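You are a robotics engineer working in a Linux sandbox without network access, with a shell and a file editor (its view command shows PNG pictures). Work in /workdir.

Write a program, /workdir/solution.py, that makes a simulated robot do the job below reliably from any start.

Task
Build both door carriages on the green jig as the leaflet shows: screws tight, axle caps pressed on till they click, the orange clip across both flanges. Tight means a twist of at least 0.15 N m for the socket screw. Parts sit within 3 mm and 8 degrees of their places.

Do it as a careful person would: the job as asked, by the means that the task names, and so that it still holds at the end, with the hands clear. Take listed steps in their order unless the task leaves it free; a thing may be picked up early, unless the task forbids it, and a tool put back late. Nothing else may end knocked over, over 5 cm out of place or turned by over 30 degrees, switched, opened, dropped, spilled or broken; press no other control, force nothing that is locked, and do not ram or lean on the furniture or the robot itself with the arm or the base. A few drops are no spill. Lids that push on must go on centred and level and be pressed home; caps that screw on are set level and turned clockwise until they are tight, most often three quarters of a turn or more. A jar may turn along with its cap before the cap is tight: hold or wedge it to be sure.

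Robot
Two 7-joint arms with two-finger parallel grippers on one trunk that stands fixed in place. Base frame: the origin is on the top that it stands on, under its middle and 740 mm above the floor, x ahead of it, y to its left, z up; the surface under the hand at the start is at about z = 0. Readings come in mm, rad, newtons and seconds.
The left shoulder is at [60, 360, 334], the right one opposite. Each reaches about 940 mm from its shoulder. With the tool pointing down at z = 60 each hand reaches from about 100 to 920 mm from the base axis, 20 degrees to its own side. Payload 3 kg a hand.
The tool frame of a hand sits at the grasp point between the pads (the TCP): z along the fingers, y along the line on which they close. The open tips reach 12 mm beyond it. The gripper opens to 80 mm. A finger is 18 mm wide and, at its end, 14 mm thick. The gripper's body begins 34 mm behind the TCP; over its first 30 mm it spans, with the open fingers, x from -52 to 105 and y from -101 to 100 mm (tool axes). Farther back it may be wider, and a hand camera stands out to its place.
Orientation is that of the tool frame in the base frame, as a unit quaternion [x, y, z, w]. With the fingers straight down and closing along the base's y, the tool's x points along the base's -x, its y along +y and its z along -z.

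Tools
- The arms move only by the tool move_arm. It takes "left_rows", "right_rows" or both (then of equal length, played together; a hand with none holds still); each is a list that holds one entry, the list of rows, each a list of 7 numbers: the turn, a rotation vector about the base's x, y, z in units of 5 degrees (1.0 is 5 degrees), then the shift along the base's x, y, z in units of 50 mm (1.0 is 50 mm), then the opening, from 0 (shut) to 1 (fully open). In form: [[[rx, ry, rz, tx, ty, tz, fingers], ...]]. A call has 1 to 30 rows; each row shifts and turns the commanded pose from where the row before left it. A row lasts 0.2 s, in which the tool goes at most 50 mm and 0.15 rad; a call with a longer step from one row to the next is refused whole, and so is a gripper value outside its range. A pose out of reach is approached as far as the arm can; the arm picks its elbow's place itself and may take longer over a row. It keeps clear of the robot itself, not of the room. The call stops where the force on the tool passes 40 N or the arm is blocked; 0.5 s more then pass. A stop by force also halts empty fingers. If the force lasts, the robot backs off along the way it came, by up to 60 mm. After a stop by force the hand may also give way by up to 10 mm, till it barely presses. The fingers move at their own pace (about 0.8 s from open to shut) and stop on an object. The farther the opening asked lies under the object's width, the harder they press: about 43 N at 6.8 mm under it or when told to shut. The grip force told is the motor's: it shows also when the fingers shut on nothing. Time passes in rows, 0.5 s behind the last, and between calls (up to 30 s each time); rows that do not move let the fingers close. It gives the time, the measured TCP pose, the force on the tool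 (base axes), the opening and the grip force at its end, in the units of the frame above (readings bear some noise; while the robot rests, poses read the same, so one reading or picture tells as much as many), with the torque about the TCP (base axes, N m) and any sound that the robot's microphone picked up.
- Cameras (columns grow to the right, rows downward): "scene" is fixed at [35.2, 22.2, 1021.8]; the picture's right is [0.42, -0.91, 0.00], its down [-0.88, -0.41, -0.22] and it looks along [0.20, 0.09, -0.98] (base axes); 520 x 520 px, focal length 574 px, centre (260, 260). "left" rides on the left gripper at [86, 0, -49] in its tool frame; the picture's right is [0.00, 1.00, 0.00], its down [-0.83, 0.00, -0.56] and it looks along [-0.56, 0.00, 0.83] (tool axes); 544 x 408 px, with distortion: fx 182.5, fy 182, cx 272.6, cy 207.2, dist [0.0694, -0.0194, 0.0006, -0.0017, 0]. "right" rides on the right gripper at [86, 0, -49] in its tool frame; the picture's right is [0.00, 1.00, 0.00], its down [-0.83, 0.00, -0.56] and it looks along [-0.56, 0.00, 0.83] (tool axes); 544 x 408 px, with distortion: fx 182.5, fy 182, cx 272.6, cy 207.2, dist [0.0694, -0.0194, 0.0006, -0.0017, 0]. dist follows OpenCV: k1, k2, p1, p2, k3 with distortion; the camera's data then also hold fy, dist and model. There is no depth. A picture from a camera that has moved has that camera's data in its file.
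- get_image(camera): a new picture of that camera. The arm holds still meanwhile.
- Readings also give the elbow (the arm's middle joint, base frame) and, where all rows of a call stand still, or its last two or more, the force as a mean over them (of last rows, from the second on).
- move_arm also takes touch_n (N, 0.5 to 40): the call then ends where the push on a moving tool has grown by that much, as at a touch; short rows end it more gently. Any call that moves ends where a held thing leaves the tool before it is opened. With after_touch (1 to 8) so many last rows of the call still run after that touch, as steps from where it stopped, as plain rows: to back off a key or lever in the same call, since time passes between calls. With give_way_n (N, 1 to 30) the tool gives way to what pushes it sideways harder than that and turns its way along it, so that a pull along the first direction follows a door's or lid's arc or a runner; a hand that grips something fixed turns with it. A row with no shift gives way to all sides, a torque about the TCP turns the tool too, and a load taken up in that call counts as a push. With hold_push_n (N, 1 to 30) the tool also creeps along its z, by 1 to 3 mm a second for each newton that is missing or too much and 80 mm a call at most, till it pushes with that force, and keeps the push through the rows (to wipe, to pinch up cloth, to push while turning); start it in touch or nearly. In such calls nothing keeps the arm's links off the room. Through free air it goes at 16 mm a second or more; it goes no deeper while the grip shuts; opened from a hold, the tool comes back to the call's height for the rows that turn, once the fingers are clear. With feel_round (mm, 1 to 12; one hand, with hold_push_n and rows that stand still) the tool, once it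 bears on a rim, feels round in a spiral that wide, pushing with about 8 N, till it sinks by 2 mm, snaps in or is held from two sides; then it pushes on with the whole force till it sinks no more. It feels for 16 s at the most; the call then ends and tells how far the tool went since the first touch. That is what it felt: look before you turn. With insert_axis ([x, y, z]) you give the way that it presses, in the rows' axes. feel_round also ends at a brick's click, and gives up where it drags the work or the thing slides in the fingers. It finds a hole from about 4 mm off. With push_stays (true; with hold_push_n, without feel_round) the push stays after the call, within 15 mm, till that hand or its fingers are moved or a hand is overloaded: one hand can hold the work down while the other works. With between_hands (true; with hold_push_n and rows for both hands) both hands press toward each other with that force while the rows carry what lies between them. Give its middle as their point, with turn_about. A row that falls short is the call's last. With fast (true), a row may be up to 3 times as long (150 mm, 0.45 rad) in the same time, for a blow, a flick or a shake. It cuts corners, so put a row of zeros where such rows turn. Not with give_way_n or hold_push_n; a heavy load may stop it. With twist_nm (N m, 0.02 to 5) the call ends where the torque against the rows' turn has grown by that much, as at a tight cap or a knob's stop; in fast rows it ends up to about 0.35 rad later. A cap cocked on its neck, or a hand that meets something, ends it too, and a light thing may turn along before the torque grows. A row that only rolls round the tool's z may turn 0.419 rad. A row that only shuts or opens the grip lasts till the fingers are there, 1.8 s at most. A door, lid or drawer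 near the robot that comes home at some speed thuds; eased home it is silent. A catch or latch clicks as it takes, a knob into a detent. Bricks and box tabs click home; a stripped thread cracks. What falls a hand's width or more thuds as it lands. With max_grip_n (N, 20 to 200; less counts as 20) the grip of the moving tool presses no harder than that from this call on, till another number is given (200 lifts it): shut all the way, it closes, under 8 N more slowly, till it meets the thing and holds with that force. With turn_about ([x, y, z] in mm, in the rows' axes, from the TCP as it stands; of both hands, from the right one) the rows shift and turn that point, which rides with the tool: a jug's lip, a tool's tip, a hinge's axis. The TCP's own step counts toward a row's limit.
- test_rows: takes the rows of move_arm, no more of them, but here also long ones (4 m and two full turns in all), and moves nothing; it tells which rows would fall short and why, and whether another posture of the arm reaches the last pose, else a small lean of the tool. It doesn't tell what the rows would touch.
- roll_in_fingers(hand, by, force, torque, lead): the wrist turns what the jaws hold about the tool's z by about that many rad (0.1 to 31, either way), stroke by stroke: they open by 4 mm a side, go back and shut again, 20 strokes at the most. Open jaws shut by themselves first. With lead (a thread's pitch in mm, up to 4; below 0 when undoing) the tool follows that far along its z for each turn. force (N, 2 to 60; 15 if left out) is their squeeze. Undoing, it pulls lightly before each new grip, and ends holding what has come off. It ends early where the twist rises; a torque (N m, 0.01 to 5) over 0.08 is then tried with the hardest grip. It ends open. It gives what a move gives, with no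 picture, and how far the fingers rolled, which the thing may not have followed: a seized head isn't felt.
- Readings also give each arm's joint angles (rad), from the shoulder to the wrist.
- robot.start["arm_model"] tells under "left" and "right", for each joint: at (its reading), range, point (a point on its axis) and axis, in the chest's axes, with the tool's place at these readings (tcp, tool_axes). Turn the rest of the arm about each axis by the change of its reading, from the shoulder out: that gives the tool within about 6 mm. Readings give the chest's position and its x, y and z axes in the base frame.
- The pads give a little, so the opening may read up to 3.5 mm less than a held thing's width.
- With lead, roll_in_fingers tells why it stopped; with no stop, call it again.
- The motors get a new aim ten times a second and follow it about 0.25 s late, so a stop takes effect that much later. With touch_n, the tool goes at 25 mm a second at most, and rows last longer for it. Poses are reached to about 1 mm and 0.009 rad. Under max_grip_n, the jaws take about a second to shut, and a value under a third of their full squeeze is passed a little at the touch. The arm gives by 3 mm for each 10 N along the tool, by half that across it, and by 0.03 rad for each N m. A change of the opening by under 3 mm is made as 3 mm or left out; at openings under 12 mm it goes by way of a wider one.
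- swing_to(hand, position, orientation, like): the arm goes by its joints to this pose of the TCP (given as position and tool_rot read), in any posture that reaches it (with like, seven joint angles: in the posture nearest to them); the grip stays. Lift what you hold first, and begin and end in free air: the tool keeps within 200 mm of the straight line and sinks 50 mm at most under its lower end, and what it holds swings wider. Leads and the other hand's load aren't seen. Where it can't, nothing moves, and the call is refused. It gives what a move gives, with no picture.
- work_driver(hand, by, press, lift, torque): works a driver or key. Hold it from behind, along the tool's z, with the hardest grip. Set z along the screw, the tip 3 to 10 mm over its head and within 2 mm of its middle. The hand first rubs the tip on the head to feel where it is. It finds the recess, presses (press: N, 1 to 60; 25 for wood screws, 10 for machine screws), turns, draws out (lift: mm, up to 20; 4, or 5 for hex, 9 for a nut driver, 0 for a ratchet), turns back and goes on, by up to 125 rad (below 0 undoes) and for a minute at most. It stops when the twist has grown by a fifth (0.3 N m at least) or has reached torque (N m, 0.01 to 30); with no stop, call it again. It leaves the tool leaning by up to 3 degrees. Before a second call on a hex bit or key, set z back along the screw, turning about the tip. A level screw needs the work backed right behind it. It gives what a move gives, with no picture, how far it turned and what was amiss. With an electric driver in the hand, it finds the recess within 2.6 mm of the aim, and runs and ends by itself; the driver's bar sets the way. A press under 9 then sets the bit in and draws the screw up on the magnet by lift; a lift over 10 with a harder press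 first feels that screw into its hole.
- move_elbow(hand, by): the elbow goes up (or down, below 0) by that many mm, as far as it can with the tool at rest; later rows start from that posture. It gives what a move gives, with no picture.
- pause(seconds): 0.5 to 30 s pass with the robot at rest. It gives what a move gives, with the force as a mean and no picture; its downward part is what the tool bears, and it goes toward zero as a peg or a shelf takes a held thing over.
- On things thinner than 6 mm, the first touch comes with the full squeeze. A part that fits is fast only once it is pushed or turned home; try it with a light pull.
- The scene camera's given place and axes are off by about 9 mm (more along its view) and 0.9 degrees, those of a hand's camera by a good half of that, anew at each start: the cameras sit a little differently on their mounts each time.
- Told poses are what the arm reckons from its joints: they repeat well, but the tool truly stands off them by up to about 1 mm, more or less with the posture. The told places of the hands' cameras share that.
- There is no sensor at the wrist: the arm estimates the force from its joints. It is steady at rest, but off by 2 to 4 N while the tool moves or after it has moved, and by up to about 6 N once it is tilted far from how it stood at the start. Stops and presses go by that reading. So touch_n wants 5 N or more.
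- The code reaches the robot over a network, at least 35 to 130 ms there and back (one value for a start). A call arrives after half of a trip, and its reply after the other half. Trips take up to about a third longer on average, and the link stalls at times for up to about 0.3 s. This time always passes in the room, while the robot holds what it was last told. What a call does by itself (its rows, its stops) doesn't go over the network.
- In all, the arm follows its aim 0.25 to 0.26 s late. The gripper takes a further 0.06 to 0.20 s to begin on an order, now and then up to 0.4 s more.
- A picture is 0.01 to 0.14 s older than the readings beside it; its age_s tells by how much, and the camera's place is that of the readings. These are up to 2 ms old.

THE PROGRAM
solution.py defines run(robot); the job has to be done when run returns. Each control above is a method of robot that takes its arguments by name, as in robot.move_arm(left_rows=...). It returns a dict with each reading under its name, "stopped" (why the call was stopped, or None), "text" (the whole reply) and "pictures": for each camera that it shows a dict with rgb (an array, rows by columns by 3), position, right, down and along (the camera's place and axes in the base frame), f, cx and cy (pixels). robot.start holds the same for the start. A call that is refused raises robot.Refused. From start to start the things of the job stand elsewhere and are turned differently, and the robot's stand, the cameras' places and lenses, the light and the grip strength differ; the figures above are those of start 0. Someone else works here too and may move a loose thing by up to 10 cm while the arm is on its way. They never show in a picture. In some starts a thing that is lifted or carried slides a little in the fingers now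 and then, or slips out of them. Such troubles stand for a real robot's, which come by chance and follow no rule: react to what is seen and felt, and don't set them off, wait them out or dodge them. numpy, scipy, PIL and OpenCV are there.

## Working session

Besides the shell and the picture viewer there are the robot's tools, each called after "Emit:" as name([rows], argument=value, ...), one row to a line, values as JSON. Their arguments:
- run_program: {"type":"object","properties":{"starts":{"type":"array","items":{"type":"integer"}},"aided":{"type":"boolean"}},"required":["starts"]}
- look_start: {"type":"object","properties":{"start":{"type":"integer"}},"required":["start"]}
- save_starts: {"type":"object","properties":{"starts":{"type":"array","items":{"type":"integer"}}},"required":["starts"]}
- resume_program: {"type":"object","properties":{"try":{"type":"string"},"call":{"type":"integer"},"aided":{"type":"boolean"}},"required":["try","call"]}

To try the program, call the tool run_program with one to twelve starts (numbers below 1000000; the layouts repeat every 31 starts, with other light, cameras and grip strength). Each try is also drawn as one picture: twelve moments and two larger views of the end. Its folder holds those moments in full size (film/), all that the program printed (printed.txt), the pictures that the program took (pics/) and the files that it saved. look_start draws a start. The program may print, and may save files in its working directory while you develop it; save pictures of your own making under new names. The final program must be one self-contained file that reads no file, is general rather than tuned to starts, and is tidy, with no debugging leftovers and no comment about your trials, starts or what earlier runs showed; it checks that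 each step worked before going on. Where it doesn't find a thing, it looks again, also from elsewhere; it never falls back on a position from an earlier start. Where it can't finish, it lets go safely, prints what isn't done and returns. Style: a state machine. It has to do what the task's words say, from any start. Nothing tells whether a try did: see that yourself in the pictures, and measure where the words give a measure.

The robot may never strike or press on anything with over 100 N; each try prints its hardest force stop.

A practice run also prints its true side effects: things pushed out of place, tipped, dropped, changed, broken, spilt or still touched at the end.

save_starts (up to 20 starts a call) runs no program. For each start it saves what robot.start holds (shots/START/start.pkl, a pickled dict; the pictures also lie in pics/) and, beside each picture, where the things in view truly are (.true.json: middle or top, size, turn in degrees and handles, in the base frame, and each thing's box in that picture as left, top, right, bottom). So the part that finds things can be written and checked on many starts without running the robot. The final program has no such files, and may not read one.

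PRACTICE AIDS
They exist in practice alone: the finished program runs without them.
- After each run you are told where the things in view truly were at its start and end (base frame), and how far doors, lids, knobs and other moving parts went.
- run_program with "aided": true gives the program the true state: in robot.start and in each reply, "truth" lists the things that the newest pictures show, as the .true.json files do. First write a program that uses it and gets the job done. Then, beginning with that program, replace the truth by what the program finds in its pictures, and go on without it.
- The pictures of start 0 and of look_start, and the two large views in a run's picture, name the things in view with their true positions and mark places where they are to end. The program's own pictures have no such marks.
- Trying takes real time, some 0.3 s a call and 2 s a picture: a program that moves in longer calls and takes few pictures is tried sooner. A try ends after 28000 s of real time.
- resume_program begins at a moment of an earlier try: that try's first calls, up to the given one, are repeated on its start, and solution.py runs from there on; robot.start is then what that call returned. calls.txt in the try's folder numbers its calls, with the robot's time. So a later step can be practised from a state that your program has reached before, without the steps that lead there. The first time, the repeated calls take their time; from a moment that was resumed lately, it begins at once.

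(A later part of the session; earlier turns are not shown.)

```bash
cd /workdir; cat src/25_things.py src/50_chain.py; sed -n 1,70p src/20_shapes.py; cat tmp/d2.py; sed -n '/probe/,$p' solution.py | tail -60
```

```text
# ---------------------------------------------------------------------------------------------- things

BOTH = (-1, 1)
BRACKET = Kind('bracket', [Box((-56, -29.5, 0), (56, 33.5, 4)), Box((-56, -33.5, 0), (56, -29.5, 26)),
                           Cylinder(0, 15.5, 2.2, 4, 10)]
               + [Cylinder(37 * side, 15.5, 7, 4, 6) for side in BOTH]
               + [Cylinder(37 * side, 15.5, 4, 6, 25.3) for side in BOTH]
               + [Box((12.5 * side - 1, -18.5, 4), (12.5 * side + 1, -6.5, 8)) for side in BOTH],
               [(-40, -14.5, 3.3, 4), (40, -14.5, 3.3, 4), (0, -6.5, 4, 4)], 'grey')
BLOCK = Kind('block', [Box((-10.7, -25.1, 0.3), (10.7, 17.7, 13.7)), Box((-10.7, 17.7, 0.3), (10.7, 25.1, 21.7))],
             [(0, -13.5, 4.5, 14), (0, 8.5, 3, 14)], 'blue')
SCREW = Kind('screw', [Cylinder(0, 0, 3.5, 0, 18), Cylinder(0, 0, 6.4, 18, 26)], [], 'black', 0,
             rest=frame(z=2.9, pitch=79))
WHEEL = Kind('wheel', [Cylinder(0, 0, 16.8, 0, 2.6), Cylinder(0, 0, 13, 2.6, 10), Cylinder(0, 0, 16.8, 10, 11.6)],
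             [(0, 0, 8.5, 11.6), (0, 0, 3.9, 11.6)], 'grey', 0)
CAP = Kind('cap', [Cylinder(0, 0, 7.8, 0, 10.2)], [(0, 0, 6.6, 11.7)], 'red', 0,
           hollow=[Cylinder(0, 0, radius, 0, 0).rim(0)[0] for radius in (1.5, 6)])
CLIP = Kind('clip', [Box((-44.8, -6.8, 0), (44.8, 6.8, 17.7))], [], 'orange', 180,
            hollow=[[(x, y * side, 0) for x in range(-36, 37, 8) for side in BOTH] for y in (0.7, 4.8)])
PARTS = (BRACKET, BLOCK, CLIP, WHEEL, CAP, SCREW)

JIG = Kind('jig', [Box((-149.7, -52.2, 0), (149.7, 52.2, 17.6))]
           + [Cylinder(x, -13.5, 2.4, 17.6, 26.8) for x in (-115, -35, 35, 115)], [], 'green', 180)
TABS = Kind('jig tabs', [Box((150, -12, 0), (174, 12, 5)), Box((-174, -12, 0), (-150, 12, 5))])
KEY = Kind('key', [Box((-10.2, -35, 81.6), (10.2, 35, 100.6))], [], 'red', 180, margin=4)
HOLDER = Kind('key holder', [Box((-125, -35, 0), (25, 35, 32)), Cylinder(0, 0, 3, 32, 82)], [], 'wood', margin=1)
LEAFLET = Kind('leaflet', [Box((0, -210, 0), (4, 210, 297))], [], 'paper', margin=6)
LEAN = frame(pitch=27)
STAND = Kind('leaflet stand', [Box((5, -205, 0), (193, 205, 6)), Box((50, -190, 0), (150, 190, 100))], margin=3)
WALL = Kind('back wall', [Box((195, -900, 0), (240, 900, 230))], margin=10)

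POST = Kind('post', [Cylinder(0, 0, 50, 0, 90), Box((-125, -26, 88), (82, 26, 118))], margin=3)
MAST = Kind('mast', [Cylinder(0, 0, 25, 0, 950)], margin=14)
FOOT = Kind('arm base', [Cylinder(0, 0, 74, 0, 120), Box((-155, -96, 0), (-5, 96, 90)), Cylinder(0, 0, 60, 0, 300)],
            margin=22)

# ------------------------------------------------------------------------------------------ kinematics

def ball_row(start, end, radius, count):
    return [(*point, radius) for point in np.linspace(start, end, count)]


def finger_points():
    """Outline of the finger on the +y side, for a shut gripper."""
    points = [(x, y, TIP) for x in np.linspace(-9, 9, 4) for y in np.linspace(0, 14.5, 4)]
    for z, inner, outer in ((8, 0, 15.5), (3, 0, 16.5), (-3, 0, 18), (-10, 5, 21), (-18, 10, 25), (-27, 10, 26)):
        middle = (inner + outer) / 2
        points += [(x, y, z) for x in (-9, 9) for y in (inner, middle, outer)] + [(0, outer, z)]
    return np.array(points, float)


TIP = 12.7                      # how far the finger tips reach beyond the TCP
FINGER = finger_points()
PALM = np.array(                # gripper body, camera and wrist flange as balls in the tool frame
    [ball for x in (-15, 15) for z in (-51, -78, -105) for ball in ball_row((x, -85, z), (x, 85, z), 17, 8)]
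    + ball_row((-36, -25, -56), (-36, 25, -56), 17, 3) + ball_row((-36, -25, -85), (-36, 25, -85), 17, 3)
    + ball_row((90, -8, -48), (90, 8, -48), 17, 2) + ball_row((72, 0, -70), (42, 0, -98), 14, 3)
    + ball_row((45, -45, -135), (45, 45, -135), 30, 3) + ball_row((0, 0, -140), (0, 0, -240), 50, 4))


class Chain:
    """Kinematics of one arm; all methods work on stacks of postures."""

    def __init__(self, model, chest, sign):
        self.sign = sign
        self.rest = np.array(model['at'])
        self.low, self.high = np.array(model['range']).T
        self.points = np.array(model['point']) + chest
        self.axes = unit(np.array(model['axis']))
        self.cross = np.cross(np.eye(3)[None], self.axes[:, None])
        self.tool = rigid(np.array(model['tcp']) + chest,
                          Rotation.from_matrix(np.array(model['tool_axes']).T).as_matrix())
        self.shoulder = self.points[0]

    def forward(self, joints):
        """Tool poses, and a point and the direction of each joint's axis."""
        angles = (joints - self.rest)[:, :, None, None]
        turns = np.eye(3) + np.sin(angles) * self.cross + (1 - np.cos(angles)) * (self.cross @ self.cross)
        pose = np.tile(np.eye(4), (len(joints), 1, 1))
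        rotation, shift = pose[:, :3, :3], pose[:, :3, 3]
        points, axes = np.empty((2, len(joints), 7, 3))
        for k in range(7):
            points[:, k] = rotation @ self.points[k] + shift
            axes[:, k] = rotation @ self.axes[k]
            rotation[:] = rotation @ turns[:, k]
            shift[:] = points[:, k] - rotation @ self.points[k]
        return pose @ self.tool, points, axes

    def step_toward(self, joints, goals, damping):
        """Least joint motion toward the goals, the projector onto the arm's free motion, and the error left."""
        pose, points, axes = self.forward(joints)
        error = np.hstack([(goals[:, :3, 3] - pose[:, :3, 3]) / 1000, turn_between(pose, goals)])
        columns = np.concatenate([np.cross(axes, pose[:, None, :3, 3] - points) / 1000, axes], axis=2)
        jacobian = columns.transpose(0, 2, 1)
        pseudo = columns @ np.linalg.inv(jacobian @ columns + damping * np.eye(6))
        return (pseudo @ error[..., None])[..., 0], np.eye(7) - pseudo @ jacobian, error

    def guess(self, goals):
        """A posture with the elbow up that is near the one for each goal."""
        wrist = goals[:, :3, 3] - 207 * goals[:, :3, 2] - self.shoulder
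        azimuth = np.arctan2(wrist[:, 1], wrist[:, 0])
        yaw = np.arctan2(-goals[:, 0, 1], goals[:, 1, 1])
        reach = np.clip((norm(wrist[:, :2]) - 300) / 500, 0, 1)
        middle = (self.low[6] + self.high[6]) / 2
        roll = (self.sign * (azimuth - yaw) - middle + np.pi) % (2 * np.pi) - np.pi + middle
        zero = np.zeros(len(goals))
        return np.stack([self.sign * azimuth, reach - 0.1, zero, 2.9 - 1.7 * reach, zero, 0.3 + 0.7 * reach, roll], 1)

    def solve(self, goals, seeds=None, swivel=0.0):
        """Postures with the elbow up that reach the goals, and whether they do so inside the joints' ranges."""
        joints = self.guess(goals) if seeds is None else np.array(seeds, float)
        spare = np.array([0.1, 0.1, 0.1, 0.03, 0.15, 0.12, 0.15])
        for round_ in range(14):
            step, free, error = self.step_toward(joints, goals, 1e-3 if round_ < 6 else 1e-5)
            if round_ < 10:
                step -= np.clip(free[:, :, 2] * (joints[:, 2] - swivel)[:, None] / (free[:, 2, 2:3] + 0.05), -0.3, 0.3)
            step /= np.maximum(1, np.abs(step).max(1) / 0.6)[:, None]
            joints = np.clip(joints + step, self.low - 0.4, self.high + [0.4, 0.4, 0.4, 0.1, 0.4, 0.4, 0.4])
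        inside = ((joints > self.low + spare) & (joints < self.high - spare)).all(1)
        return joints, inside & (norm(error[:, :3]) < 5e-4) & (norm(error[:, 3:]) < 5e-3)

    def track(self, joints, poses):
        """The postures that the robot takes when it follows the poses from the given posture."""
        joints, postures = joints[None], []
        for pose in poses:
            for share in (0.5, 1.0, 1.0):
                joints = joints + share * self.step_toward(joints, pose[None], 1e-6)[0]
            postures.append(joints[0])
        return np.array(postures)

    def limbs(self, joints):
        """Tool poses, and balls (x, y, z, radius) that cover shoulder, upper arm, forearm and wrist."""
        pose, points, axes = self.forward(joints)
        shoulder, upper, elbow, wrist = points[:, 0], points[:, 2], points[:, 3], points[:, 4]
        along, side = self.sign * axes[:, 4], self.sign * axes[:, 5]
        rows = ((shoulder - 62 * axes[:, 1], shoulder + 62 * axes[:, 1], 62, 3),
                (shoulder, upper, 60, 6),
                (elbow - 58 * axes[:, 3], elbow + 58 * axes[:, 3], 58, 3),
                (wrist - 384 * along, wrist - 220 * along, 58, 4),
                (wrist - 190 * along + 50 * side, wrist - 50 * along + 90 * side, 42, 4),
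                (wrist, wrist + 80 * side, 52, 3))
        balls = [np.c_[start + (end - start) * s, np.full(len(joints), radius)]
                 for start, end, radius, count in rows for s in np.linspace(0, 1, count)]
        return pose, np.stack(balls, 1)


# ---------------------------------------------------------------------------------------------- shapes

class Box:
    """A box along the axes of its part."""

    def __init__(self, low, high):
        self.low, self.high = np.array(low, float), np.array(high, float)
        points, tangents = [], []
        for axis in range(3):
            count = int(np.clip((self.high - self.low)[axis] / 3, 2, 16))
            others = [(axis + 1) % 3, (axis + 2) % 3]
            for corner in itertools.product(*np.c_[self.low, self.high][others]):
                edge = np.empty((count, 3))
                edge[:, axis] = np.linspace(self.low[axis], self.high[axis], 2 * count + 1)[1::2]
                edge[:, others] = corner
                points.append(edge)
                tangents.append(np.tile(np.eye(3)[axis], (count, 1)))
        self.outline = np.vstack(points), np.vstack(tangents)
        self.corners = np.array(list(itertools.product(*np.c_[self.low, self.high])))

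    def edges(self, eye):
        """Points on the edges, and the edges' directions there."""
        return self.outline

    def distance(self, points):
        beyond = np.abs(points - (self.low + self.high) / 2) - (self.high - self.low) / 2
        return norm(np.maximum(beyond, 0)) + np.minimum(beyond.max(-1), 0)

    def hides(self, points, eye):
        """Which of the points the shape hides from the eye."""
        rays = eye - points + 1e-9
        first, second = (self.low + 0.05 - points) / rays, (self.high - 0.05 - points) / rays
        enter, leave = np.minimum(first, second).max(1), np.maximum(first, second).min(1)
        return (enter < leave) & (leave > 0) & (enter < 1)


class Cylinder:
    """A cylinder along the z axis of its part."""

    def __init__(self, x, y, radius, bottom, top):
        self.centre, self.radius, self.bottom, self.top = np.array([x, y], float), radius, bottom, top
        angles = np.linspace(0, 2 * np.pi, 4 * int(np.clip(radius * 0.8, 3, 8)), endpoint=False)
        self.spokes = np.c_[np.cos(angles), np.sin(angles)]
        self.corners = np.vstack([self.rim(bottom)[0], self.rim(top)[0]])

    def rim(self, height):
        level = np.zeros(len(self.spokes))
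        return (np.c_[self.centre + self.radius * self.spokes, level + height],
                np.c_[-self.spokes[:, 1], self.spokes[:, 0], level])

    def edges(self, eye):
        toward = eye[:2] - self.centre
        spread = np.arccos(min(self.radius / max(norm(toward), 1e-6), 1))
        heights = np.linspace(self.bottom, self.top, 2 * int(np.clip((self.top - self.bottom) / 2, 1, 8)) + 1)[1::2]
        pieces = [self.rim(self.bottom), self.rim(self.top)]
        for angle in np.arctan2(toward[1], toward[0]) + np.array([spread, -spread]):
            foot = self.centre + self.radius * np.array([np.cos(angle), np.sin(angle)])
            pieces.append((np.c_[np.tile(foot, (len(heights), 1)), heights], np.tile(UP, (len(heights), 1))))
        return tuple(np.vstack(column) for column in zip(*pieces))

    def distance(self, points):
        across = norm(points[..., :2] - self.centre) - self.radius
        along = np.abs(points[..., 2] - (self.bottom + self.top) / 2) - (self.top - self.bottom) / 2
        return np.hypot(np.maximum(across, 0), np.maximum(along, 0)) + np.minimum(np.maximum(across, along), 0)

    def hides(self, points, eye):
        rays, offsets = eye - points + 1e-9, points[:, :2] - self.centre
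        a, b = (rays[:, :2] ** 2).sum(1), (offsets * rays[:, :2]).sum(1)
        square = b * b - a * ((offsets ** 2).sum(1) - (self.radius - 0.05) ** 2)
import sys; sys.path.insert(0,'/workdir/dev')
from rec import *
R=Run('049_start106'); room,arms=R.room(26); v=R.view(26)
P=Planner(room)
for p in ([150,-406,5],[130,-437,5],[133,-436,5]):
  for d in (136,240):
    r=P.vantage(np.array(p,float),d,[]); print(p,d,r and (r[0].side,r[1][:3,3],np.degrees(np.arcsin(r[1][2,0]))))
cap=[t for t in room.loose if t.kind is CAP][-1]
sh=arms[0].chain.shoulder; print(sh)
for ang in (-46,-27,10,50):
  for r in (106,100,94,88,83):
    cap.pose=frame(sh[0]+r*np.cos(np.radians(ang)),sh[1]+r*np.sin(np.radians(ang)))
    t=time.time(); a=P.grips(cap,CRAMPED); t1=time.time(); b=P.grips(cap,SWEEPING); t2=time.time()
    def d(g): return f"{g.arm.side} cost {g.cost:.1f} op {g.opening} tilt {np.degrees(np.arcsin(g.pose[2,0])):.0f} at {g.local[:3,3]}"
    print(ang,r,len(a),a and d(a[0]),'|',len(b),b and d(b[0]),f'{t1-t:.1f} {t2-t1:.1f}')
    pickle.dump(out, open('probe.pkl', 'wb')); print(len(out))
```

```bash
cd /workdir; sed -n 235,275p src/70_plan.py; cat src/60_arm.py
```

```text
        postures, fine = arm.chain.solve(poses, seeds, swivel)
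        room = np.full(len(poses), -FAR)
        if fine.any():
            room[fine] = self.room.clearance(arm, postures[fine], opening, load, skip, slack)
        return postures, room

    def neighbours(self, thing, within, skip=()):
        return [other for other in self.room.obstacles if other is not thing and other not in skip
                and other.distance(thing.skin).min() < within]

    def grips(self, thing, manner, skip=()):
        """The grips on a part that touch nothing else, the best first."""
        ways, found = list(ways_to_hold(thing, manner)), []
        for arm, spare, swivel in itertools.product(self.room.arms, manner.spares, manner.swivels):
            grips = [Grip(arm, thing, manner, local, held, width, max(width + spare + more, 13),
                          cost + 2.5 * (spare < 10) + 4 * abs(swivel)) for local, held, width, more, cost in ways]
            for size in {(grip.width, grip.opening) for grip in grips if grip.opening <= 80}:
                found += self.sift([grip for grip in grips if (grip.width, grip.opening) == size], skip, swivel)
        if thing.astray is not None:
            for grip in found:
                grip.cost += landing(grip.load)[0]
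        elif len(manner.skews) > 1:
            for other in self.neighbours(thing, 0.4 * thing.kind.radius, skip):
                least = min(other.distance(thing.skin).min(), 1) - 0.5
                found = [grip for grip in found if other.distance(carry(grip.pose, grip.load.skin)).min() > least]
        return sorted(found, key=lambda grip: grip.cost)

    def sift(self, grips, skip=(), swivel=0.0):
        """Those of some grips, all of one arm and one size, that have room."""
        arm, thing, opening, manner = grips[0].arm, grips[0].thing, grips[0].opening, grips[0].manner
        slack = manner.slack
        poses = thing.ground @ np.array([grip.local for grip in grips])
        low, room = self.free(arm, poses, opening, None, skip, None, swivel, slack)
        good = np.flatnonzero((room >= manner.least) & (self.failures(backed_off(poses, manner.rise)) < 2))
        if not len(good):
            return []
        hovers = backed_off(poses[good], manner.rise)
        high, above = self.free(arm, hovers, opening, None, skip, low[good], swivel, slack)
        on_the_way = self.room.clearance(arm, 0.7 * low[good] + 0.3 * high, opening, None, skip, slack)
        others = [self.room.clearance(arm, low[good], width, None, [thing, *skip], slack)
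                  for width in np.linspace(grips[0].width, opening, 2 + int(opening - grips[0].width) // 30)]

# ---------------------------------------------------------------------------------------------- motion

STILL = (0.0,) * 6
GIVE = 0.15                                     # how far the arm gives across the tool for each newton
LANES = np.arange(-6, 7) * 22.0                 # how far a carried part may pass beside the straight way
LEVELS = (20, 32, 44, 54, 62, 75, 95, 120, 150)             # how high it may pass over the table


class Blocked(Trouble):
    """The arm did not get where it was sent."""


class Bumped(Blocked):
    """The arm was stopped by something in its way."""


class Dropped(Trouble):
    """The part left the fingers."""


def cheapest_lanes(costs):
    """For each stage the lane of the cheapest way through a grid of costs, from the middle lane back to it."""
    count = costs.shape[1]
    change = np.abs(np.arange(count)[:, None] - np.arange(count))
    lengths = np.where(change <= 1, np.hypot(change, 1), 1e9)
    totals, choices = np.where(np.arange(count) == count // 2, 0, np.inf), []
    for before, after in zip(costs, costs[1:]):
        options = totals + lengths * (before + after[:, None])
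        totals, choices = options.min(1), [options.argmin(1), *choices]
    lanes = [count // 2]
    for choice in choices:
        lanes.insert(0, choice[lanes[0]])
    return lanes


class Link:
    """Calls the robot and keeps its latest readings."""

    def __init__(self, robot):
        self.robot, self.readings = robot, robot.start
        self.clicks = 0                         # how many have been heard so far

    def call(self, control, **arguments):
        try:
            reply = getattr(self.robot, control)(**arguments)
        except self.robot.Refused as refusal:
            raise Blocked(f'{control} was refused: {refusal}') from None
        heard = reply['text'].partition('heard:')[2]
        self.clicks += 'snap' in heard or 'click' in heard
        if control in ('move_arm', 'swing_to'):
            self.readings = reply
        return reply


class Arm:
    """Moves one arm: straight short moves, and travel along planned ways."""

    def __init__(self, link, room, side):
        start = link.robot.start
        self.link, self.room, self.side = link, room, side
        self.sign = 1 if side == 'right' else -1
        self.chain = Chain(start['arm_model'][side], np.array(start['chest position']), self.sign)
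        self.foot = Thing(FOOT, frame(*self.chain.shoulder[:2]))
        self.camera = Camera()
        self.order = float(np.clip(self.opening, 0, 80))       # the opening that the fingers are told to keep
        self.load = None                                       # the carried part, in the tool frame
        self.berth = tool_frame(*self.chain.shoulder[:2] + [185, -295 * self.sign], 270, -58 * self.sign)
        self.parking = self.chain.solve(self.berth[None])[0][0]
        room.arms.append(self)

    def reading(self, name):
        return np.array(self.link.readings[f'{self.side}_{name}'], float)

    @property
    def told(self):
        return rigid(self.reading('position'), Rotation.from_quat(self.reading('tool_rot')).as_matrix())

    @property
    def pose(self):
        return shifted(self.told @ self.camera.fingers, self.camera.lag + self.camera.shift)

    def as_told(self, pose):
        return shifted(pose, -self.camera.lag - self.camera.shift) @ inverse(self.camera.fingers)

    @property
    def joints(self):
        return self.reading('joint angles')

    @property
    def opening(self):
        return float(self.reading('opening'))

    def look(self):
        picture = self.link.call('get_image', camera=self.side)['pictures'][self.side]
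        others = np.vstack([arm.balls(arm.joints) for arm in self.room.arms if arm is not self])
        return View(self.camera, picture, self.told, self.opening, others)

    def balls(self, joints):
        pose, limbs = self.chain.limbs(joints[None])
        hand = np.array([(0, y, z, 48) for y in (-62, 0, 62) for z in (-30, -90)] + [(80, 0, -60, 35)]
                        + ball_row((0, 0, -140), (0, 0, -240), 55, 3), float)
        return np.vstack([limbs[0], np.c_[carry(pose[0], hand[:, :3]), hand[:, 3]]])

    def clearance(self, joints, opening=None, skip=()):
        return self.room.clearance(self, joints, self.opening if opening is None else opening, self.load, skip)

    def rows(self, steps):
        """The argument that gives this hand a row for each step (turn in rad, shift in mm)."""
        rows = [[*np.degrees(step[:3]) / 5, *step[3:] / 50, self.order / 80] for step in np.array(steps, float)]
        return {f'{self.side}_rows': [np.array(rows).tolist()]}

    def steps(self, poses):
        stops = np.array([self.told, *map(self.as_told, poses)])
        return np.c_[turn_between(stops[:-1], stops[1:]), np.diff(stops[:, :3, 3], axis=0)]

    def play(self, steps, **options):
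        """One call that makes the steps; gives the reason if it stopped."""
        reply = self.link.call('move_arm', **self.rows(steps), **options)
        self.check_load()
        return reply['stopped']

    def send(self, poses, rests=0, **options):
        """One call that leads the tool from where it is through the poses."""
        return self.play([*self.steps(poses), *[STILL] * rests], **options)

    def reach(self, *poses):
        """The robot's own verdict on the poses: 2 if it can go straight through them, 1 if it can get to the last."""
        verdict = self.link.call('test_rows', **self.rows(self.steps(poses)))['text']
        return ('fall short' not in verdict) + ('no clear posture' not in verdict)

    def check_load(self):
        if self.load and self.opening < 1.5:
            self.load = None
            self.room.traces.append(self.pose[:3, 3] * [1, 1, 0])
            raise Dropped('the part left the fingers')

    def move(self, poses, rests=0):
        """Follows the poses through free air."""
        for first in range(0, len(poses), 28):
            batch = poses[first:first + 28]
            stopped = self.send(batch, rests if first + 28 >= len(poses) else 0)
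            if not stopped and 4 < gap(self.pose, batch[-1])[0] < 12:
                stopped = self.send(between(self.pose, batch[-1], 12, 0.12), 1)
            distance, angle = gap(self.pose, batch[-1])
            if stopped:
                raise Bumped(stopped)
            if distance > 4 or angle > 3:
                raise Blocked(f'the {self.side} arm fell short')

    def line(self, goal, step=20.0, rests=0):
        self.move(between(self.pose, goal, step, 0.12), rests)

    def withdraw(self, by, step=14.0):
        """Draws the tool back from the work; if the usual way is barred, along the fingers or straight up."""
        start = self.pose
        for goal in backed_off(start, by), start @ frame(z=-by), shifted(start, by * UP):
            with suppress(Blocked):
                return self.line(goal, step, rests=1)
        raise Blocked(f'the {self.side} hand could not draw back')

    def settle(self, goal, step=20.0):
        """A straight move that is repeated until the tool stands well over the goal."""
        for _ in range(3):
            self.line(goal, step, rests=1)
            if norm((self.pose - goal)[:2, 3]) < 0.45:
                return

    def feel(self, goal, force=7.0, step=4.0):
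        """Goes toward the goal until something pushes back with that force, and leaves no push on it."""
        poses, way = between(self.pose, goal, step, 0.1), unit((goal - self.pose)[:3, 3])
        if not any(self.send(poses[first:first + 30], touch_n=force) for first in range(0, len(poses), 30)):
            lag = (goal - self.pose)[:3, 3] @ way
            if 1.5 < lag < 15:
                self.play([(0, 0, 0, *-lag * way)])

    def feel_round(self, reach, force):
        """Presses the part down on a rim and circles until it sinks in; leaves no sideways push on it."""
        self.play([STILL] * 3, hold_push_n=force, feel_round=reach, insert_axis=[0, 0, -1])
        sideways = self.reading('wrist_force')[:2]
        if norm(sideways) > 6:
            self.play([(0, 0, 0, *GIVE * sideways, 0)])

    def roll(self, degrees, **options):
        """Turns the tool about its own z, which is clockwise from above; tells whether it was stopped."""
        count = int(abs(degrees) // 20) + 1
        return bool(self.play([[*self.told[:3, 2] * np.radians(degrees) / count, 0, 0, 0]] * count, **options))

    def grip(self, opening):
        self.order = float(np.clip(opening, 0, 80))
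        if opening > 0:
            self.load = None
        self.play([STILL])

    def swing(self, pose, posture):
        """Goes to a near pose by the joints, which puts the elbow right; close to things it rises for that."""
        room = self.clearance(np.linspace(self.joints, posture, 9))
        rise = 30 * UP * (pose[2, 3] < 50 or room.min() < min(room[0], room[-1], 8) - 3)
        if rise.any():
            self.line(shifted(self.pose, rise))
        told = self.as_told(shifted(pose, rise))
        reply = self.link.call('swing_to', hand=self.side, position=told[:3, 3].tolist(), like=posture.tolist(),
                               orientation=Rotation.from_matrix(told[:3, :3]).as_quat().tolist())
        self.check_load()
        if reply['stopped']:
            raise Bumped(reply['stopped'])
        if rise.any():
            self.line(pose)

    def stretch(self, start, end, step):
        """Postures between two others, near enough together to be rows of one call."""
        poses = self.chain.forward(np.linspace(start, end, 13))[0]
        most = max(norm(np.diff(poses[:, :3, 3], axis=0)).max() / step,
                   norm(turn_between(poses[:-1], poses[1:])).max() / 0.125, np.abs(end - start).max() / 12 / 0.2)
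        return np.linspace(start, end, max(1, int(np.ceil(12 * most))) + 1)[1:]

    def detours(self, start, end):
        """Lists of postures to pass on the way, the plainest first."""
        yield []
        ends = np.array([start, end])
        poses = self.chain.forward(ends)[0]
        outward = unit((poses[:, :3, 3] - self.chain.shoulder) * [1, 1, 0])
        for height, out in ((25, 0), (60, 15), (110, 30), (110, -60), (190, 40), (190, -90)):
            raised, fine = self.chain.solve(shifted(poses, height * UP + out * outward), ends)
            if fine.any():
                yield list(raised[fine])
        random = np.random.default_rng(0)
        for count in range(150):
            vias = ends + random.normal(size=(2, 7)) * [0.35, 0.3, 0, 0.3, 0.3, 0.35, 0.6] - [0, 0.25, 0, 0, 0, 0, 0]
            vias = np.clip(vias, self.chain.low + 0.2, self.chain.high - [0.2, 0.2, 0.2, 0.06, 0.2, 0.2, 0.2])
            yield [vias.mean(0)] if count % 3 == 0 else list(vias)

    def lattice(self, goal, end):
        """Tool poses, by stage and lane, that would rest the carried part on the table on its way to the goal."""
        start, middle = self.pose, self.load.middle
        sweep = self.chain.forward(np.linspace(self.joints, end, 12))[0]
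        yaw = np.diff(np.unwrap(np.arctan2(sweep[:, 1, 1], sweep[:, 0, 1]))).sum()
        lean = turn_between(start, frame(yaw=-np.degrees(yaw)) @ goal)
        way = (carry(goal, middle) - carry(start, middle)) * [1, 1, 0]
        shares = np.linspace(0, 1, int(max(norm(way) / 22, abs(yaw) / 0.24, norm(lean) / 0.12)) + 3)[:, None]
        spins = Rotation.from_rotvec(shares * yaw * UP) * Rotation.from_rotvec(shares * lean)
        turns = spins.as_matrix() @ start[:3, :3]
        places = carry(start, middle) + shares * way - turns @ middle
        places[:, 2] = -(turns[:, 2] @ self.load.skin.T).min(1)
        poses = np.array([[rigid(place + lane * np.cross(UP, unit(way)), turn) for lane in LANES]
                          for place, turn in zip(places, turns)])
        return poses, np.repeat((self.joints + shares * (end - self.joints))[:, None], len(LANES), 1)

    def low_way(self, goal, end, opening):
        """Postures that carry a part level, low and mostly over bare table, where a slip does least harm; or None."""
        poses, seeds = self.lattice(goal, end)
        middles = carry(poses.reshape(-1, 4, 4), self.load.middle[None]).reshape(*poses.shape[:2], 3)
        harm = self.room.harm(middles, self.load.kind)
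        costs, heights, pending = np.full(harm.shape, np.inf), np.zeros(harm.shape), np.ones(harm.shape, bool)
        for level in LEVELS:
            if pending.any():
                raised = shifted(poses[pending], level * UP)
                postures, fine = self.chain.solve(raised, seeds[pending], seeds[pending, 2])
                room = np.where(fine, self.clearance(postures, opening), -FAR)
                cost = 1 + (level / 40) ** 2 + harm[pending] + np.maximum(11 - room, 0) ** 2
                cost += 40 * np.maximum(postures[:, 3] - self.chain.high[3] + 0.15, 0)
                heights[pending] = np.where(cost < costs[pending], level, heights[pending])
                costs[pending] = np.minimum(cost, costs[pending])
                pending[pending] = room < 11
        lanes = cheapest_lanes(costs)
        stops, heights, seeds = (grid[np.arange(len(lanes)), lanes] for grid in (poses, heights, seeds))
        heights[[0, -1]] = np.maximum(heights[[0, -1]], [self.pose[2, 3], goal[2, 3]] - stops[[0, -1], 2, 3])
        heights = maximum_filter1d(heights, 3)
        stops = [self.pose, *shifted(stops, heights[:, None] * UP), goal]
        legs = [between(a, b, 32, 0.125) for a, b in zip(stops, stops[1:])]
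        seeds = np.repeat(np.vstack([seeds, end]), [len(leg) for leg in legs], 0)
        path, fine = self.chain.solve(np.concatenate(legs), seeds, seeds[:, 2])
        room = self.clearance(path, opening)
        smooth = np.abs(np.diff(np.vstack([self.joints, path]), axis=0)).max() < 0.4
        return path if fine.all() and smooth and room.min() >= min(room[0] - 1, room[-1] - 1, 4) else None

    def route(self, end, opening, step):
        """Postures that lead to the end posture and keep well clear of the room."""
        start, best = self.joints, (-np.inf, None)
        ends = self.clearance(np.array([start, end]), opening)
        for count, vias in enumerate(self.detours(start, end)):
            stops = [start, *vias, end]
            path = np.vstack([self.stretch(a, b, step) for a, b in zip(stops, stops[1:])])
            dense = np.vstack([path, (path + np.vstack([start, path[:-1]])) / 2])
            away = norm((dense[:, None] - [start, end]) * [1, 1, 0.5, 1, 0.4, 0.6, 0.3])
            wanted = np.minimum(12, (np.minimum(ends, 12) - 1 + 30 * away).min(1))
            spare = (self.clearance(dense, opening) - wanted).min()
            if spare >= 0:
                return path
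            best = max(best, (spare - 0.01 * len(path), path), key=lambda entry: entry[0])
            if count > 30 and best[0] > -7:
                break
        if best[0] < -9:
            raise Blocked(f'no clear way for the {self.side} arm')
        return best[1]

    def strays(self, postures, planned):
        """How far the elbow is from its planned place; huge where a joint is at its end."""
        elbows = self.chain.forward(np.vstack([postures, planned]))[1][:, 3]
        inside = ((postures > self.chain.low + 0.01) & (postures < self.chain.high - 0.01)).all(1)
        twisted = np.abs(postures - planned)[:, [2, 4]].max(1) > 1.1
        return np.where(inside & ~twisted, norm(elbows[:len(postures)] - elbows[len(postures):]), np.inf)

    def travel(self, goal, posture=None, opening=None):
        """Goes to the goal by a planned way, putting the elbow back wherever the robot would let it drift."""
        if posture is None:
            (posture,), (fine,) = self.chain.solve(goal[None])
            if not fine:
                raise Blocked(f'out of reach of the {self.side} arm')
        if opening is not None:
            self.order = float(opening)
        width = max(self.opening, self.order)
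        path = self.low_way(goal, posture, width) if self.load else None
        if path is None:
            path = self.route(posture, width, 26.0 if self.load else 42.0)
        poses = self.chain.forward(path)[0]
        poses[-1] = goal
        done = 0
        while done < len(path):
            postures = self.chain.track(self.joints, poses[done:])
            floor = np.minimum(self.clearance(path[done:], width), 5) - 2
            fine = (self.strays(postures, path[done:]) < 110) & (self.clearance(postures, width) >= floor)
            count = len(fine) if fine.all() else int(np.argmin(fine))
            self.move(poses[done:done + count], rests=int(fine.all()))
            done += count
            if done < len(path):
                self.swing(poses[done], path[done])
                done += 1
        if self.strays(self.joints[None], posture[None])[0] > 60:
            self.swing(goal, posture)
        if abs(self.opening - self.order) > 3 and self.order > 0:
            self.grip(self.order)

    def park(self):
        if gap(self.pose, self.berth)[0] > 10:
            self.room.working = None
            self.travel(self.berth)
```

```bash
cd /workdir; cat src/90_job.py
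```

```text
# --------------------------------------------------------------------------------------- state machine

TOUR = [                        # x, y, z, yaw and tilt of the right tool for the survey; the left one mirrors them
    (270, -560, 190, -45, 25), (380, -590, 200, -20, 0), (420, -380, 200, 0, 0), (330, -290, 190, 15, 25),
    (400, -200, 140, -50, 5), (400, -80, 200, 0, 0), (360, -60, 135, 170, 0), (330, -110, 130, 85, 0),
    (160, -100, 190, 65, 25), (290, 50, 180, 110, 20)]
SETTLED = np.array([1.5, 1.5, 0.01, 1e-4, 1e-4, 0.015])    # play of a thing whose place is known well
GRIPPED = np.array([1.0, 0.3, 0.01, 1e-4, 1e-4, 0.01])     # play of a part on the table between shut fingers
STEADY = np.array([0.2, 0.2, 0.2, 0.002, 0.002, 0.003])    # play of a carried part
SLID = np.array([0.2, 0.2, 5.0, 0.002, 0.002, 0.003])      # the same if it has slid down in the fingers
TWIST = 0.2                     # N m that a tight screw has to stand
THREAD = 4.0                    # how far a screw sinks until it is tight
RUN_DOWN = 1.2 * 360 * THREAD / 1.25            # degrees of strokes that use up the thread, allowing for slip
MOST_SETBACKS = 20              # for one place; a detour counts as a part of one
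MISHAPS = (Trouble, ArithmeticError, LookupError, ValueError, cv2.error)


class State(Enum):
    SURVEY = auto()             # calibrate the cameras and find everything
    CHOOSE = auto()             # decide which part to take next, and how
    SEARCH = auto()             # look for a part that is missing
    INSPECT = auto()            # find out how a part lies that has turned up
    SHOVE = auto()              # push a part out of a corner
    APPROACH = auto()           # go above the part and look at it closely
    PICK = auto()               # take it
    STAGE = auto()              # lay it down where it can be taken in a better grip
    CARRY = auto()              # bring it above its place
    FIT = auto()                # lower it by touch and let go
    PRESS = auto()              # push a cap home that was let go before it clicked
    CHECK = auto()              # see that it sits in its place
    TIGHTEN = auto()            # turn a screw till it is tight
    REVIEW = auto()             # look over the finished work
    RECOVER = auto()            # get clear after trouble
    FINISH = auto()             # take the hands away and report
    END = auto()


def is_near(thing, seated):
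    """Whether a located part is where a seated one would be, for all that its turn about its own axis may not show."""
    turn = gap(thing.pose, seated.pose)[1] if thing.kind.period else np.degrees(np.arccos(min(thing.pose[2, 2], 1)))
    return norm(thing.middle - seated.middle) < 3 and min(turn, abs(turn - thing.kind.period)) < 8


class Job:
    """Each state has a method of its name, which gives the next state or raises Trouble."""

    def __init__(self, robot):
        self.link, self.room = Link(robot), Room()
        self.arms = [Arm(self.link, self.room, side) for side in ('right', 'left')]
        self.planner = Planner(self.room)
        self.places, self.place = [], None
        self.grip, self.direct, self.turn = None, False, 0.0
        self.views = {arm: [] for arm in self.arms}
        self.vetted = set()                     # loose parts that are known to stay within reach
        self.setbacks, self.trouble = Counter(), None
        self.sweeps = 0
        self.clicks = 0                         # heard before the present part was taken

    def step(self, state):
        try:
            return getattr(self, state.name.lower())()
        except MISHAPS as trouble:
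            self.trouble = trouble
            if self.grip and type(trouble) is not Blocked:
                self.grip.thing.checked = False
            self.setbacks[self.place] += 1
            return State.FINISH if self.setbacks[self.place] > MOST_SETBACKS else State.RECOVER

    def use(self, arm):
        for self.arm in sorted(self.arms, key=lambda other: other is arm):
            if self.arm is not arm:
                self.arm.park()
        self.room.working = arm

    def survey(self):
        for self.arm in self.arms:
            x, _, z = self.arm.pose[:3, 3]
            if x > 435:
                self.arm.line(shifted(self.arm.pose, [430 - x, 0, max(310 - z, 0)]), 40)
        stray = 25 * self.setbacks[None]
        for arm in self.arms:
            self.use(arm)
            self.views[arm] = []
            for x, y, z, yaw, tilt in TOUR:
                try:
                    arm.travel(tool_frame(x, y * arm.sign, z + stray / 2, yaw * arm.sign + stray, tilt), opening=80)
                except Blocked:
                    continue
                self.views[arm].append(arm.look())
            if len(self.views[arm]) < 5:
                raise Trouble(f'the {arm.side} camera could not be shown around')
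            arm.camera.calibrate(self.views[arm])
        views = [view for arm in self.arms for view in self.views.pop(arm)]
        if not self.room.learn_fixtures(views) and (self.room.jig is None or not self.setbacks[None]):
            raise Trouble('the jig, the leaflet or the key was not found')
        while views:
            self.room.observe(views.pop(0))
        for thing in self.room.loose:
            thing.checked = True
        self.places = lay_out(self.room.jig)
        return State.CHOOSE

    def missing(self):
        """Kinds of which fewer parts are known than are still needed."""
        needed = Counter(place.kind for place in self.places if not place.part)
        return needed - Counter(thing.kind for thing in self.room.loose)

    def choose(self):
        self.place, self.grip = next((place for place in self.places if not place.done), None), None
        if self.place is None:
            return State.REVIEW
        self.setbacks[self.place] += 0.03
        if self.setbacks[self.place] > MOST_SETBACKS:
            raise Trouble(f'too many tries for the {self.place.name}')
        if self.place.part:
            return State.TIGHTEN
        if not all(thing.checked for thing in self.room.loose):
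            return State.INSPECT
        parts = [thing for thing in self.room.loose if thing.kind is self.place.kind]
        if not self.missing():
            self.room.traces, self.sweeps = [], 0
        elif self.room.traces or not parts or not self.sweeps:
            return State.SEARCH
        for thing in [thing for thing in self.room.loose if thing not in self.vetted]:
            on_jig = thing.middle[2] > 15 and self.room.jig.distance(thing.skin).min() < 25
            if on_jig or thing.astray is not None or self.planner.will_be_stranded(thing, self.places):
                self.grip, self.direct = self.planner.fetch([thing], self.place_for(thing.kind))
                self.direct &= thing.kind is self.place.kind
                if self.grip:
                    break
            self.vetted.add(thing)
        else:
            self.grip, self.direct = self.planner.fetch(parts, self.place)
        if self.grip is None:
            for thing in parts:
                thing.checked = False
            self.planner.spoilt.clear()
            raise Trouble(f'no way to take a {self.place.kind.name}')
        return State.APPROACH if self.grip.shove is None else State.SHOVE

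    def place_for(self, kind):
        places = [place for place in self.places if place.kind is kind]
        return next((place for place in places if not place.part), places[-1])

    def search(self):
        room = self.room
        if not room.traces:
            self.sweeps += 1
            if self.sweeps > 3:
                self.trouble = Trouble(f'no {self.place.kind.name} was found')
                return State.FINISH
            shift, room.mirages = (0, 45, -45)[self.sweeps - 1], []
            room.traces = [np.array([x + shift, y, 0.0]) for y in range(-660, 661, 165) for x in (90, 280, 470)]
        spot = min(room.traces, key=lambda trace: norm(trace - self.arm.pose[:3, 3]))
        room.traces = [trace for trace in room.traces if norm(trace - spot) > 30]
        if view := self.look_at(spot, 240):
            room.observe(view)
            for kind in self.missing():
                room.find_clue(view, kind)
        return State.CHOOSE

    def look_at(self, point, distance, unlike=()):
        """A picture of a point by the arm that gets there best; None if neither does."""
        for _ in range(3):
            vantage = self.planner.vantage(point, distance, unlike)
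            if vantage is None:
                break
            arm, pose, posture = vantage
            self.use(arm)
            try:
                with self.planner.trying(pose):
                    arm.travel(pose, posture, opening=80)
                return arm.look()
            except Bumped:
                raise
            except Blocked:
                continue
        return None

    def inspect(self):
        room, views = self.room, []
        clue = next(thing for thing in room.loose if not thing.checked)
        while len(views) < 3 and (view := self.look_at(clue.middle, 130 + 0.6 * clue.kind.radius, views)):
            views.append(view)
        room.loose.remove(clue)
        part = self.identify(clue, views)
        for place in self.places:
            seat = Thing(place.kind, place.seat)
            if place.kind is clue.kind is self.place.kind and not place.part and norm(clue.middle - seat.middle) < 30:
                sightings = [found for view in views if (found := self.seated(seat, view))]
                if len(sightings) > 1 or part and is_near(part, seat):
                    self.place = place
                    return State.PRESS if self.unclicked else self.accept(sightings[0] if sightings else part)
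        if part:
            room.loose.append(part)
        else:
            room.mirages.append(clue)
            room.traces.append(clue.middle * [1, 1, 0])
        return State.CHOOSE

    def identify(self, clue, views):
        """The part that the views show at a clue, or None."""
        room, kind = self.room, clue.kind
        if len(views) > 1:
            seen = locate(kind, [room.sight(view, kind) for view in views], clue.middle, room.things)
            if seen.sound and not room.is_taken(seen.thing):
                return settled(seen.thing)
        sightings = [room.refit(clue, view, ON_TOP, rough=(6, 3)) for view in views]
        borne_out = [seen for seen in sightings if seen.sound and seen.support > 0.45]
        if np.isfinite(clue.doubt) and 2 * len(borne_out) >= len(views) and not room.is_taken(clue):
            clue.checked = True
            return clue
        return None

    def hover(self, opening):
        """Goes to where the way in to the part begins, if the robot can go on from there."""
        arm, grip = self.arm, self.grip
        if arm.reach(grip.hover, grip.pose):
            arm.travel(grip.hover, grip.posture, opening)
            if arm.reach(backed_off(grip.pose, 24), grip.pose) == 2:
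                return
        raise Blocked(f'the {arm.side} arm cannot get at the {grip.thing.kind.name}')

    def shove(self):
        grip, start = self.grip, self.grip.pose
        self.use(grip.arm)
        with self.planner.trying(grip.hover):
            self.hover(0)
            self.arm.feel(start, 9)
            if gap(self.arm.pose, start)[0] > 2.5:
                raise Trouble(f'the fingers met something beside the {grip.thing.kind.name}')
            self.arm.feel(shifted(start, grip.shove), 9)
        self.setbacks[self.place] += 1
        grip.thing.pose = shifted(grip.thing.pose, 0.8 * (self.arm.pose - start)[:3, 3])
        grip.thing.checked = False
        self.arm.line(shifted(self.arm.pose, -4 * unit(grip.shove)))
        self.arm.withdraw(40)
        return State.CHOOSE

    def approach(self):
        grip, thing, planned = self.grip, self.grip.thing, self.grip.pose
        self.use(grip.arm)
        with self.planner.trying(grip.hover):
            self.hover(grip.opening)
            view = self.arm.look()
            shown = thing in self.room.observe(view)
            seen = self.room.refit(thing, view, ON_TOP, rough=(6, 3) if thing.astray is None else ())
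            fits = seen.outline > 0.45 and seen.support > 0.3 if thing.astray is None else seen.support > 0.15
            if thing not in self.room.loose or not (shown or fits):
                raise Trouble(f'the {thing.kind.name} is not where it was')
        thing.pose = seen.thing.pose
        distance, angle = gap(planned, grip.pose)
        if distance > 3 or angle > 6:
            self.setbacks[self.place] += 0.5
            self.vetted.discard(thing)
            return State.CHOOSE
        return State.PICK

    def pick(self):
        arm, grip, goal, kind = self.arm, self.grip, self.grip.pose, self.grip.thing.kind
        with self.planner.trying(grip.hover):
            arm.settle(backed_off(goal, 24))
            arm.feel(goal, 9)
            if gap(arm.pose, goal)[0] > 2.5:
                raise Trouble(f'the fingers met something on their way to the {kind.name}')
            arm.grip(0)
            if not max(grip.width - 4, 1.5) < arm.opening < grip.width + (1.5 if self.direct else 5):
                raise Trouble(f'the fingers did not close on the {kind.name}')
        across = arm.pose[:3, 1]
        lying = shifted(goal @ grip.held, across * (across @ (arm.pose - goal)[:3, 3]))
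        self.room.loose.remove(grip.thing)
        level = np.c_[np.cross(across, UP), across, UP]
        seen = self.room.refit(Thing(kind, lying), arm.look(), GRIPPED, axes=level)
        if seen.support < 0.12 and seen.fill < 0.3:
            self.room.traces.append(grip.thing.middle)
            self.planner.spoilt.append(grip.hover)
            raise Trouble(f'what the fingers closed on is no {kind.name}')
        arm.load = Thing(kind, inverse(arm.pose) @ (seen.thing.pose if seen.support > 0.3 else lying))
        self.clicks = self.link.clicks
        arm.withdraw(22)
        return State.CARRY if self.direct else State.STAGE

    def measure_load(self, view):
        """Updates how the part sits in the fingers."""
        held = Thing(self.arm.load.kind, view.tool @ self.arm.load.pose)
        steady, slid = self.room.refit(held, view, STEADY), self.room.refit(held, view, SLID, rough=(10, 6, 3))
        if slid.support > max(steady.support + 0.08, 0.25) and gap(slid.thing.pose, held.pose)[0] > 1.3:
            self.arm.load.pose = inverse(view.tool) @ slid.thing.pose

    def stage(self):
        arm, grip = self.arm, self.grip
        self.setbacks[self.place] += 0.5
        self.measure_load(arm.look())
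        pose, posture, lying = self.planner.lay_down(grip, self.place_for(arm.load.kind))
        with self.planner.trying(pose):
            arm.travel(backed_off(pose, 25), posture)
        arm.line(backed_off(pose, 12))
        arm.feel(pose, 6, step=2)
        lying.doubt, lying.checked = 3, grip.thing.checked and grip.thing.astray is None
        self.room.loose.append(lying)
        arm.grip(loosened(grip.width) + 6)
        arm.withdraw(40)
        return State.CHOOSE

    def over_seat(self, height):
        """The tool pose that holds the part so far above its seat."""
        return shifted(self.place.seat @ frame(yaw=self.turn) @ inverse(self.arm.load.pose), height * UP)

    def above_seat(self):
        """How far the part still is above its seat."""
        return (self.arm.pose - self.over_seat(0))[2, 3]

    def line_up(self):
        """Measures the part and what is to carry it in one picture, and sets the one right over the other."""
        view = self.arm.look()
        self.measure_load(view)
        for carrier in {carrier for carrier, _ in self.place.anchors}:
            seen = self.room.refit(carrier.part, view, SETTLED)
            if seen.support > 0.3:
                carrier.part.pose = seen.thing.pose
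        self.arm.settle(self.over_seat(self.place.entry + 4), 12)

    def carry(self):
        arm = self.arm
        cost, self.turn, posture = self.planner.seating(arm, arm.load, self.grip.width, self.place, -2)
        if not np.isfinite(cost):
            return State.STAGE
        with self.planner.trying(self.over_seat(self.place.hover)):
            arm.travel(self.over_seat(self.place.hover), posture)
        self.line_up()
        return State.FIT

    def fit(self):
        arm, place = self.arm, self.place
        try:
            self.line_up()
            if place.kind is CAP:
                self.snap_on()
            else:
                self.set_down()
            arm.grip(loosened(self.grip.width))
        except Dropped:
            arm.grip(loosened(self.grip.width))
        arm.withdraw(40, 10)
        return State.CHECK

    def lower(self, height, force, step):
        self.arm.feel(shifted(self.arm.pose, (height - self.above_seat()) * UP), force, step)

    @property
    def unclicked(self):
        """Whether the part at hand is a cap that has yet to click."""
        return self.place.kind is CAP and self.link.clicks == self.clicks

    def set_down(self):
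        place = self.place
        for _ in range(2):
            self.lower(place.drop - 1, place.push, 2)
            if self.above_seat() > place.drop + 3:
                self.measure_load(self.arm.look())
            if self.above_seat() < place.drop + 3:
                break
            self.arm.feel_round(4, 8)
        if self.above_seat() > place.drop + 3:
            raise Trouble(f'the {place.name} did not go down')
        if place.kind is CLIP:
            self.centre_clip()
            self.lower(-4, place.push, 1)

    def centre_clip(self):
        """Slides the clip to its place along the flanges, where nothing guides it."""
        arm, along = self.arm, self.place.seat[:3, 0]
        off = along @ (self.over_seat(0) - arm.pose)[:3, 3]
        if abs(off) > 1.2:
            arm.line(shifted(arm.pose, 4 * UP))
            arm.feel(shifted(arm.pose, off * along), 20, 2)

    def snap_on(self):
        self.lower(0, self.place.push, 2)
        if self.unclicked:
            self.arm.feel_round(4, 25)
        if self.unclicked and self.above_seat() < 3:
            self.lower(-7, 28, 1)
        if self.unclicked:
            raise Trouble(f'the {self.place.name} did not click')

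    def press(self):
        arm, pose, posture = self.planner.thumb(self.place.seat @ frame(z=11.7))
        self.use(arm)
        arm.travel(shifted(pose, 35 * UP), posture, opening=13)
        arm.grip(0)
        arm.settle(shifted(pose, 12 * UP))
        arm.feel(shifted(pose, -8 * UP), 30, 1.5)
        arm.withdraw(40)
        arm.grip(40)
        if self.unclicked:
            self.room.traces.append(self.place.seat[:3, 3])
            raise Trouble(f'the {self.place.name} did not click')
        return State.CHECK

    def seated(self, thing, view):
        """The thing as the view shows it if it sits at that pose, else None."""
        play, rough = (ON_TOP, (16, 8, 4)) if thing.kind is CLIP else (SETTLED, ())      # a clip can slide far
        seen = self.room.refit(thing, view, play, rough)
        there = seen.support > 0.26 and seen.fill > 0.12 and gap(seen.thing.pose, thing.pose)[0] < 3.3
        return seen.thing if there else None

    def confirm(self, thing):
        """Like seated, by a look from where the hand is and, if need be, by one from another side."""
        view = self.arm.look()
        found = self.seated(thing, view)
        if not found and (view := self.look_at(thing.middle, 130, [view])):
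            found = self.seated(thing, view)
        return found

    def check(self):
        place = self.place
        if self.unclicked and self.confirm(Thing(CAP, shifted(place.seat, 2 * UP))):
            return State.PRESS
        part = None if self.unclicked else self.confirm(Thing(place.kind, place.seat))
        if not part:
            self.room.traces.append(place.seat[:3, 3])
            raise Trouble(f'the {place.name} does not sit in its place')
        return self.accept(part)

    def accept(self, part):
        self.place.part, self.place.done = part, part.kind is not SCREW
        self.room.fitted.append(part)
        return State.CHOOSE

    def tighten(self):
        place = self.place
        arm, pose, posture = self.planner.wrench(place.seat)
        self.use(arm)
        with self.planner.trying(shifted(pose, 35 * UP)):
            arm.travel(shifted(pose, 35 * UP), posture, opening=19)
            if not place.turned:
                seen = self.room.refit(place.part, arm.look(), SETTLED)
                place.part.pose = seen.thing.pose if seen.support > 0.3 else place.seat
            pose[:2, 3] = place.part.pose[:2, 3]
            self.wind(pose @ frame(yaw=-STROKE / 2))
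            arm.line(shifted(arm.pose, 35 * UP), rests=1)
            if not self.has_sunk(place.part):
                raise Trouble(f'the {place.name} jams')
        place.part.pose, place.done = shifted(place.part.pose, -THREAD * UP), True
        return State.CHOOSE

    def wind(self, start):
        """Runs the screw down with all the twist that the fingers have, and then proves it tight three times."""
        arm, place, proofs = self.arm, self.place, 0
        arm.settle(shifted(start, 14 * UP))
        arm.feel(start, 9)
        for _ in range(40):
            if gap(arm.pose, start)[0] > 2.5:
                raise Trouble('the fingers did not get down around the screw')
            arm.grip(0)
            if not 9 < arm.opening < 14:
                raise Trouble('the fingers did not close on the screw')
            proving = place.turned > RUN_DOWN
            proofs += arm.roll(STROKE, twist_nm=TWIST if proving else 1.0) and proving
            arm.grip(19)
            if proofs == 3:
                return
            turned = np.degrees(turn_between(start, arm.pose) @ start[:3, 2])
            place.turned += turned
            arm.roll(-turned)
            if gap(arm.pose, start)[0] > 1:
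                arm.line(start)
        raise Trouble(f'the {place.name} did not get tight')

    def has_sunk(self, screw):
        """Whether a look shows the screw drawn down by its thread rather than standing on it."""
        view = self.arm.look()
        standing, sunk = (self.room.refit(Thing(SCREW, shifted(screw.pose, -depth * UP)), view, STEADY)
                          for depth in (0, THREAD))
        return sunk.support > standing.support

    def review(self):
        doubtful, views = self.places, {carriage: [] for carriage in self.places[:2]}
        for carriage in self.places[:2] * 2:
            if doubtful and (view := self.look_at(carriage.part.middle, 150, views[carriage])):
                views[carriage].append(view)
                doubtful = [place for place in doubtful if not self.seated(place.part, view)]
        if not doubtful:
            return State.FINISH
        for place in doubtful:
            place.done = False
        self.trouble = Trouble('not seen in place at the end')
        if any(place.kind not in (CAP, CLIP) for place in doubtful):
            return State.FINISH
        for place in doubtful:
            self.room.fitted.remove(place.part)
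            self.room.traces.append(place.part.middle)
            place.part = None
        raise self.trouble

    def recover(self):
        arm = self.arm
        over_seat = self.direct and self.grip and norm((arm.pose - self.place.seat)[:2, 3]) < 45
        if not arm.load and arm.order == 0:
            arm.grip(max(arm.opening + 7, 20))
        if arm.pose[2, 3] < 90:
            with suppress(Blocked):
                arm.withdraw(50)
        if not self.places:
            return State.SURVEY
        if isinstance(self.trouble, Dropped) and over_seat:
            return State.CHECK
        return State.STAGE if arm.load else State.CHOOSE

    def finish(self):
        undone = [place.name for place in self.places if not place.done] if self.places else ['everything']
        print(f'Not done: {", ".join(undone)} ({self.trouble}).' if undone else 'Both carriages are built.')
        for _ in range(3):
            with suppress(*MISHAPS):
                if self.recover() is State.STAGE:
                    self.stage()
                break
        for arm in sorted(self.arms, key=lambda arm: arm is not self.arm):
            with suppress(*MISHAPS):
                arm.park()
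        return State.END


def run(robot):
    job, state = Job(robot), State.SURVEY
    while state is not State.END:
        state = job.step(state)
```

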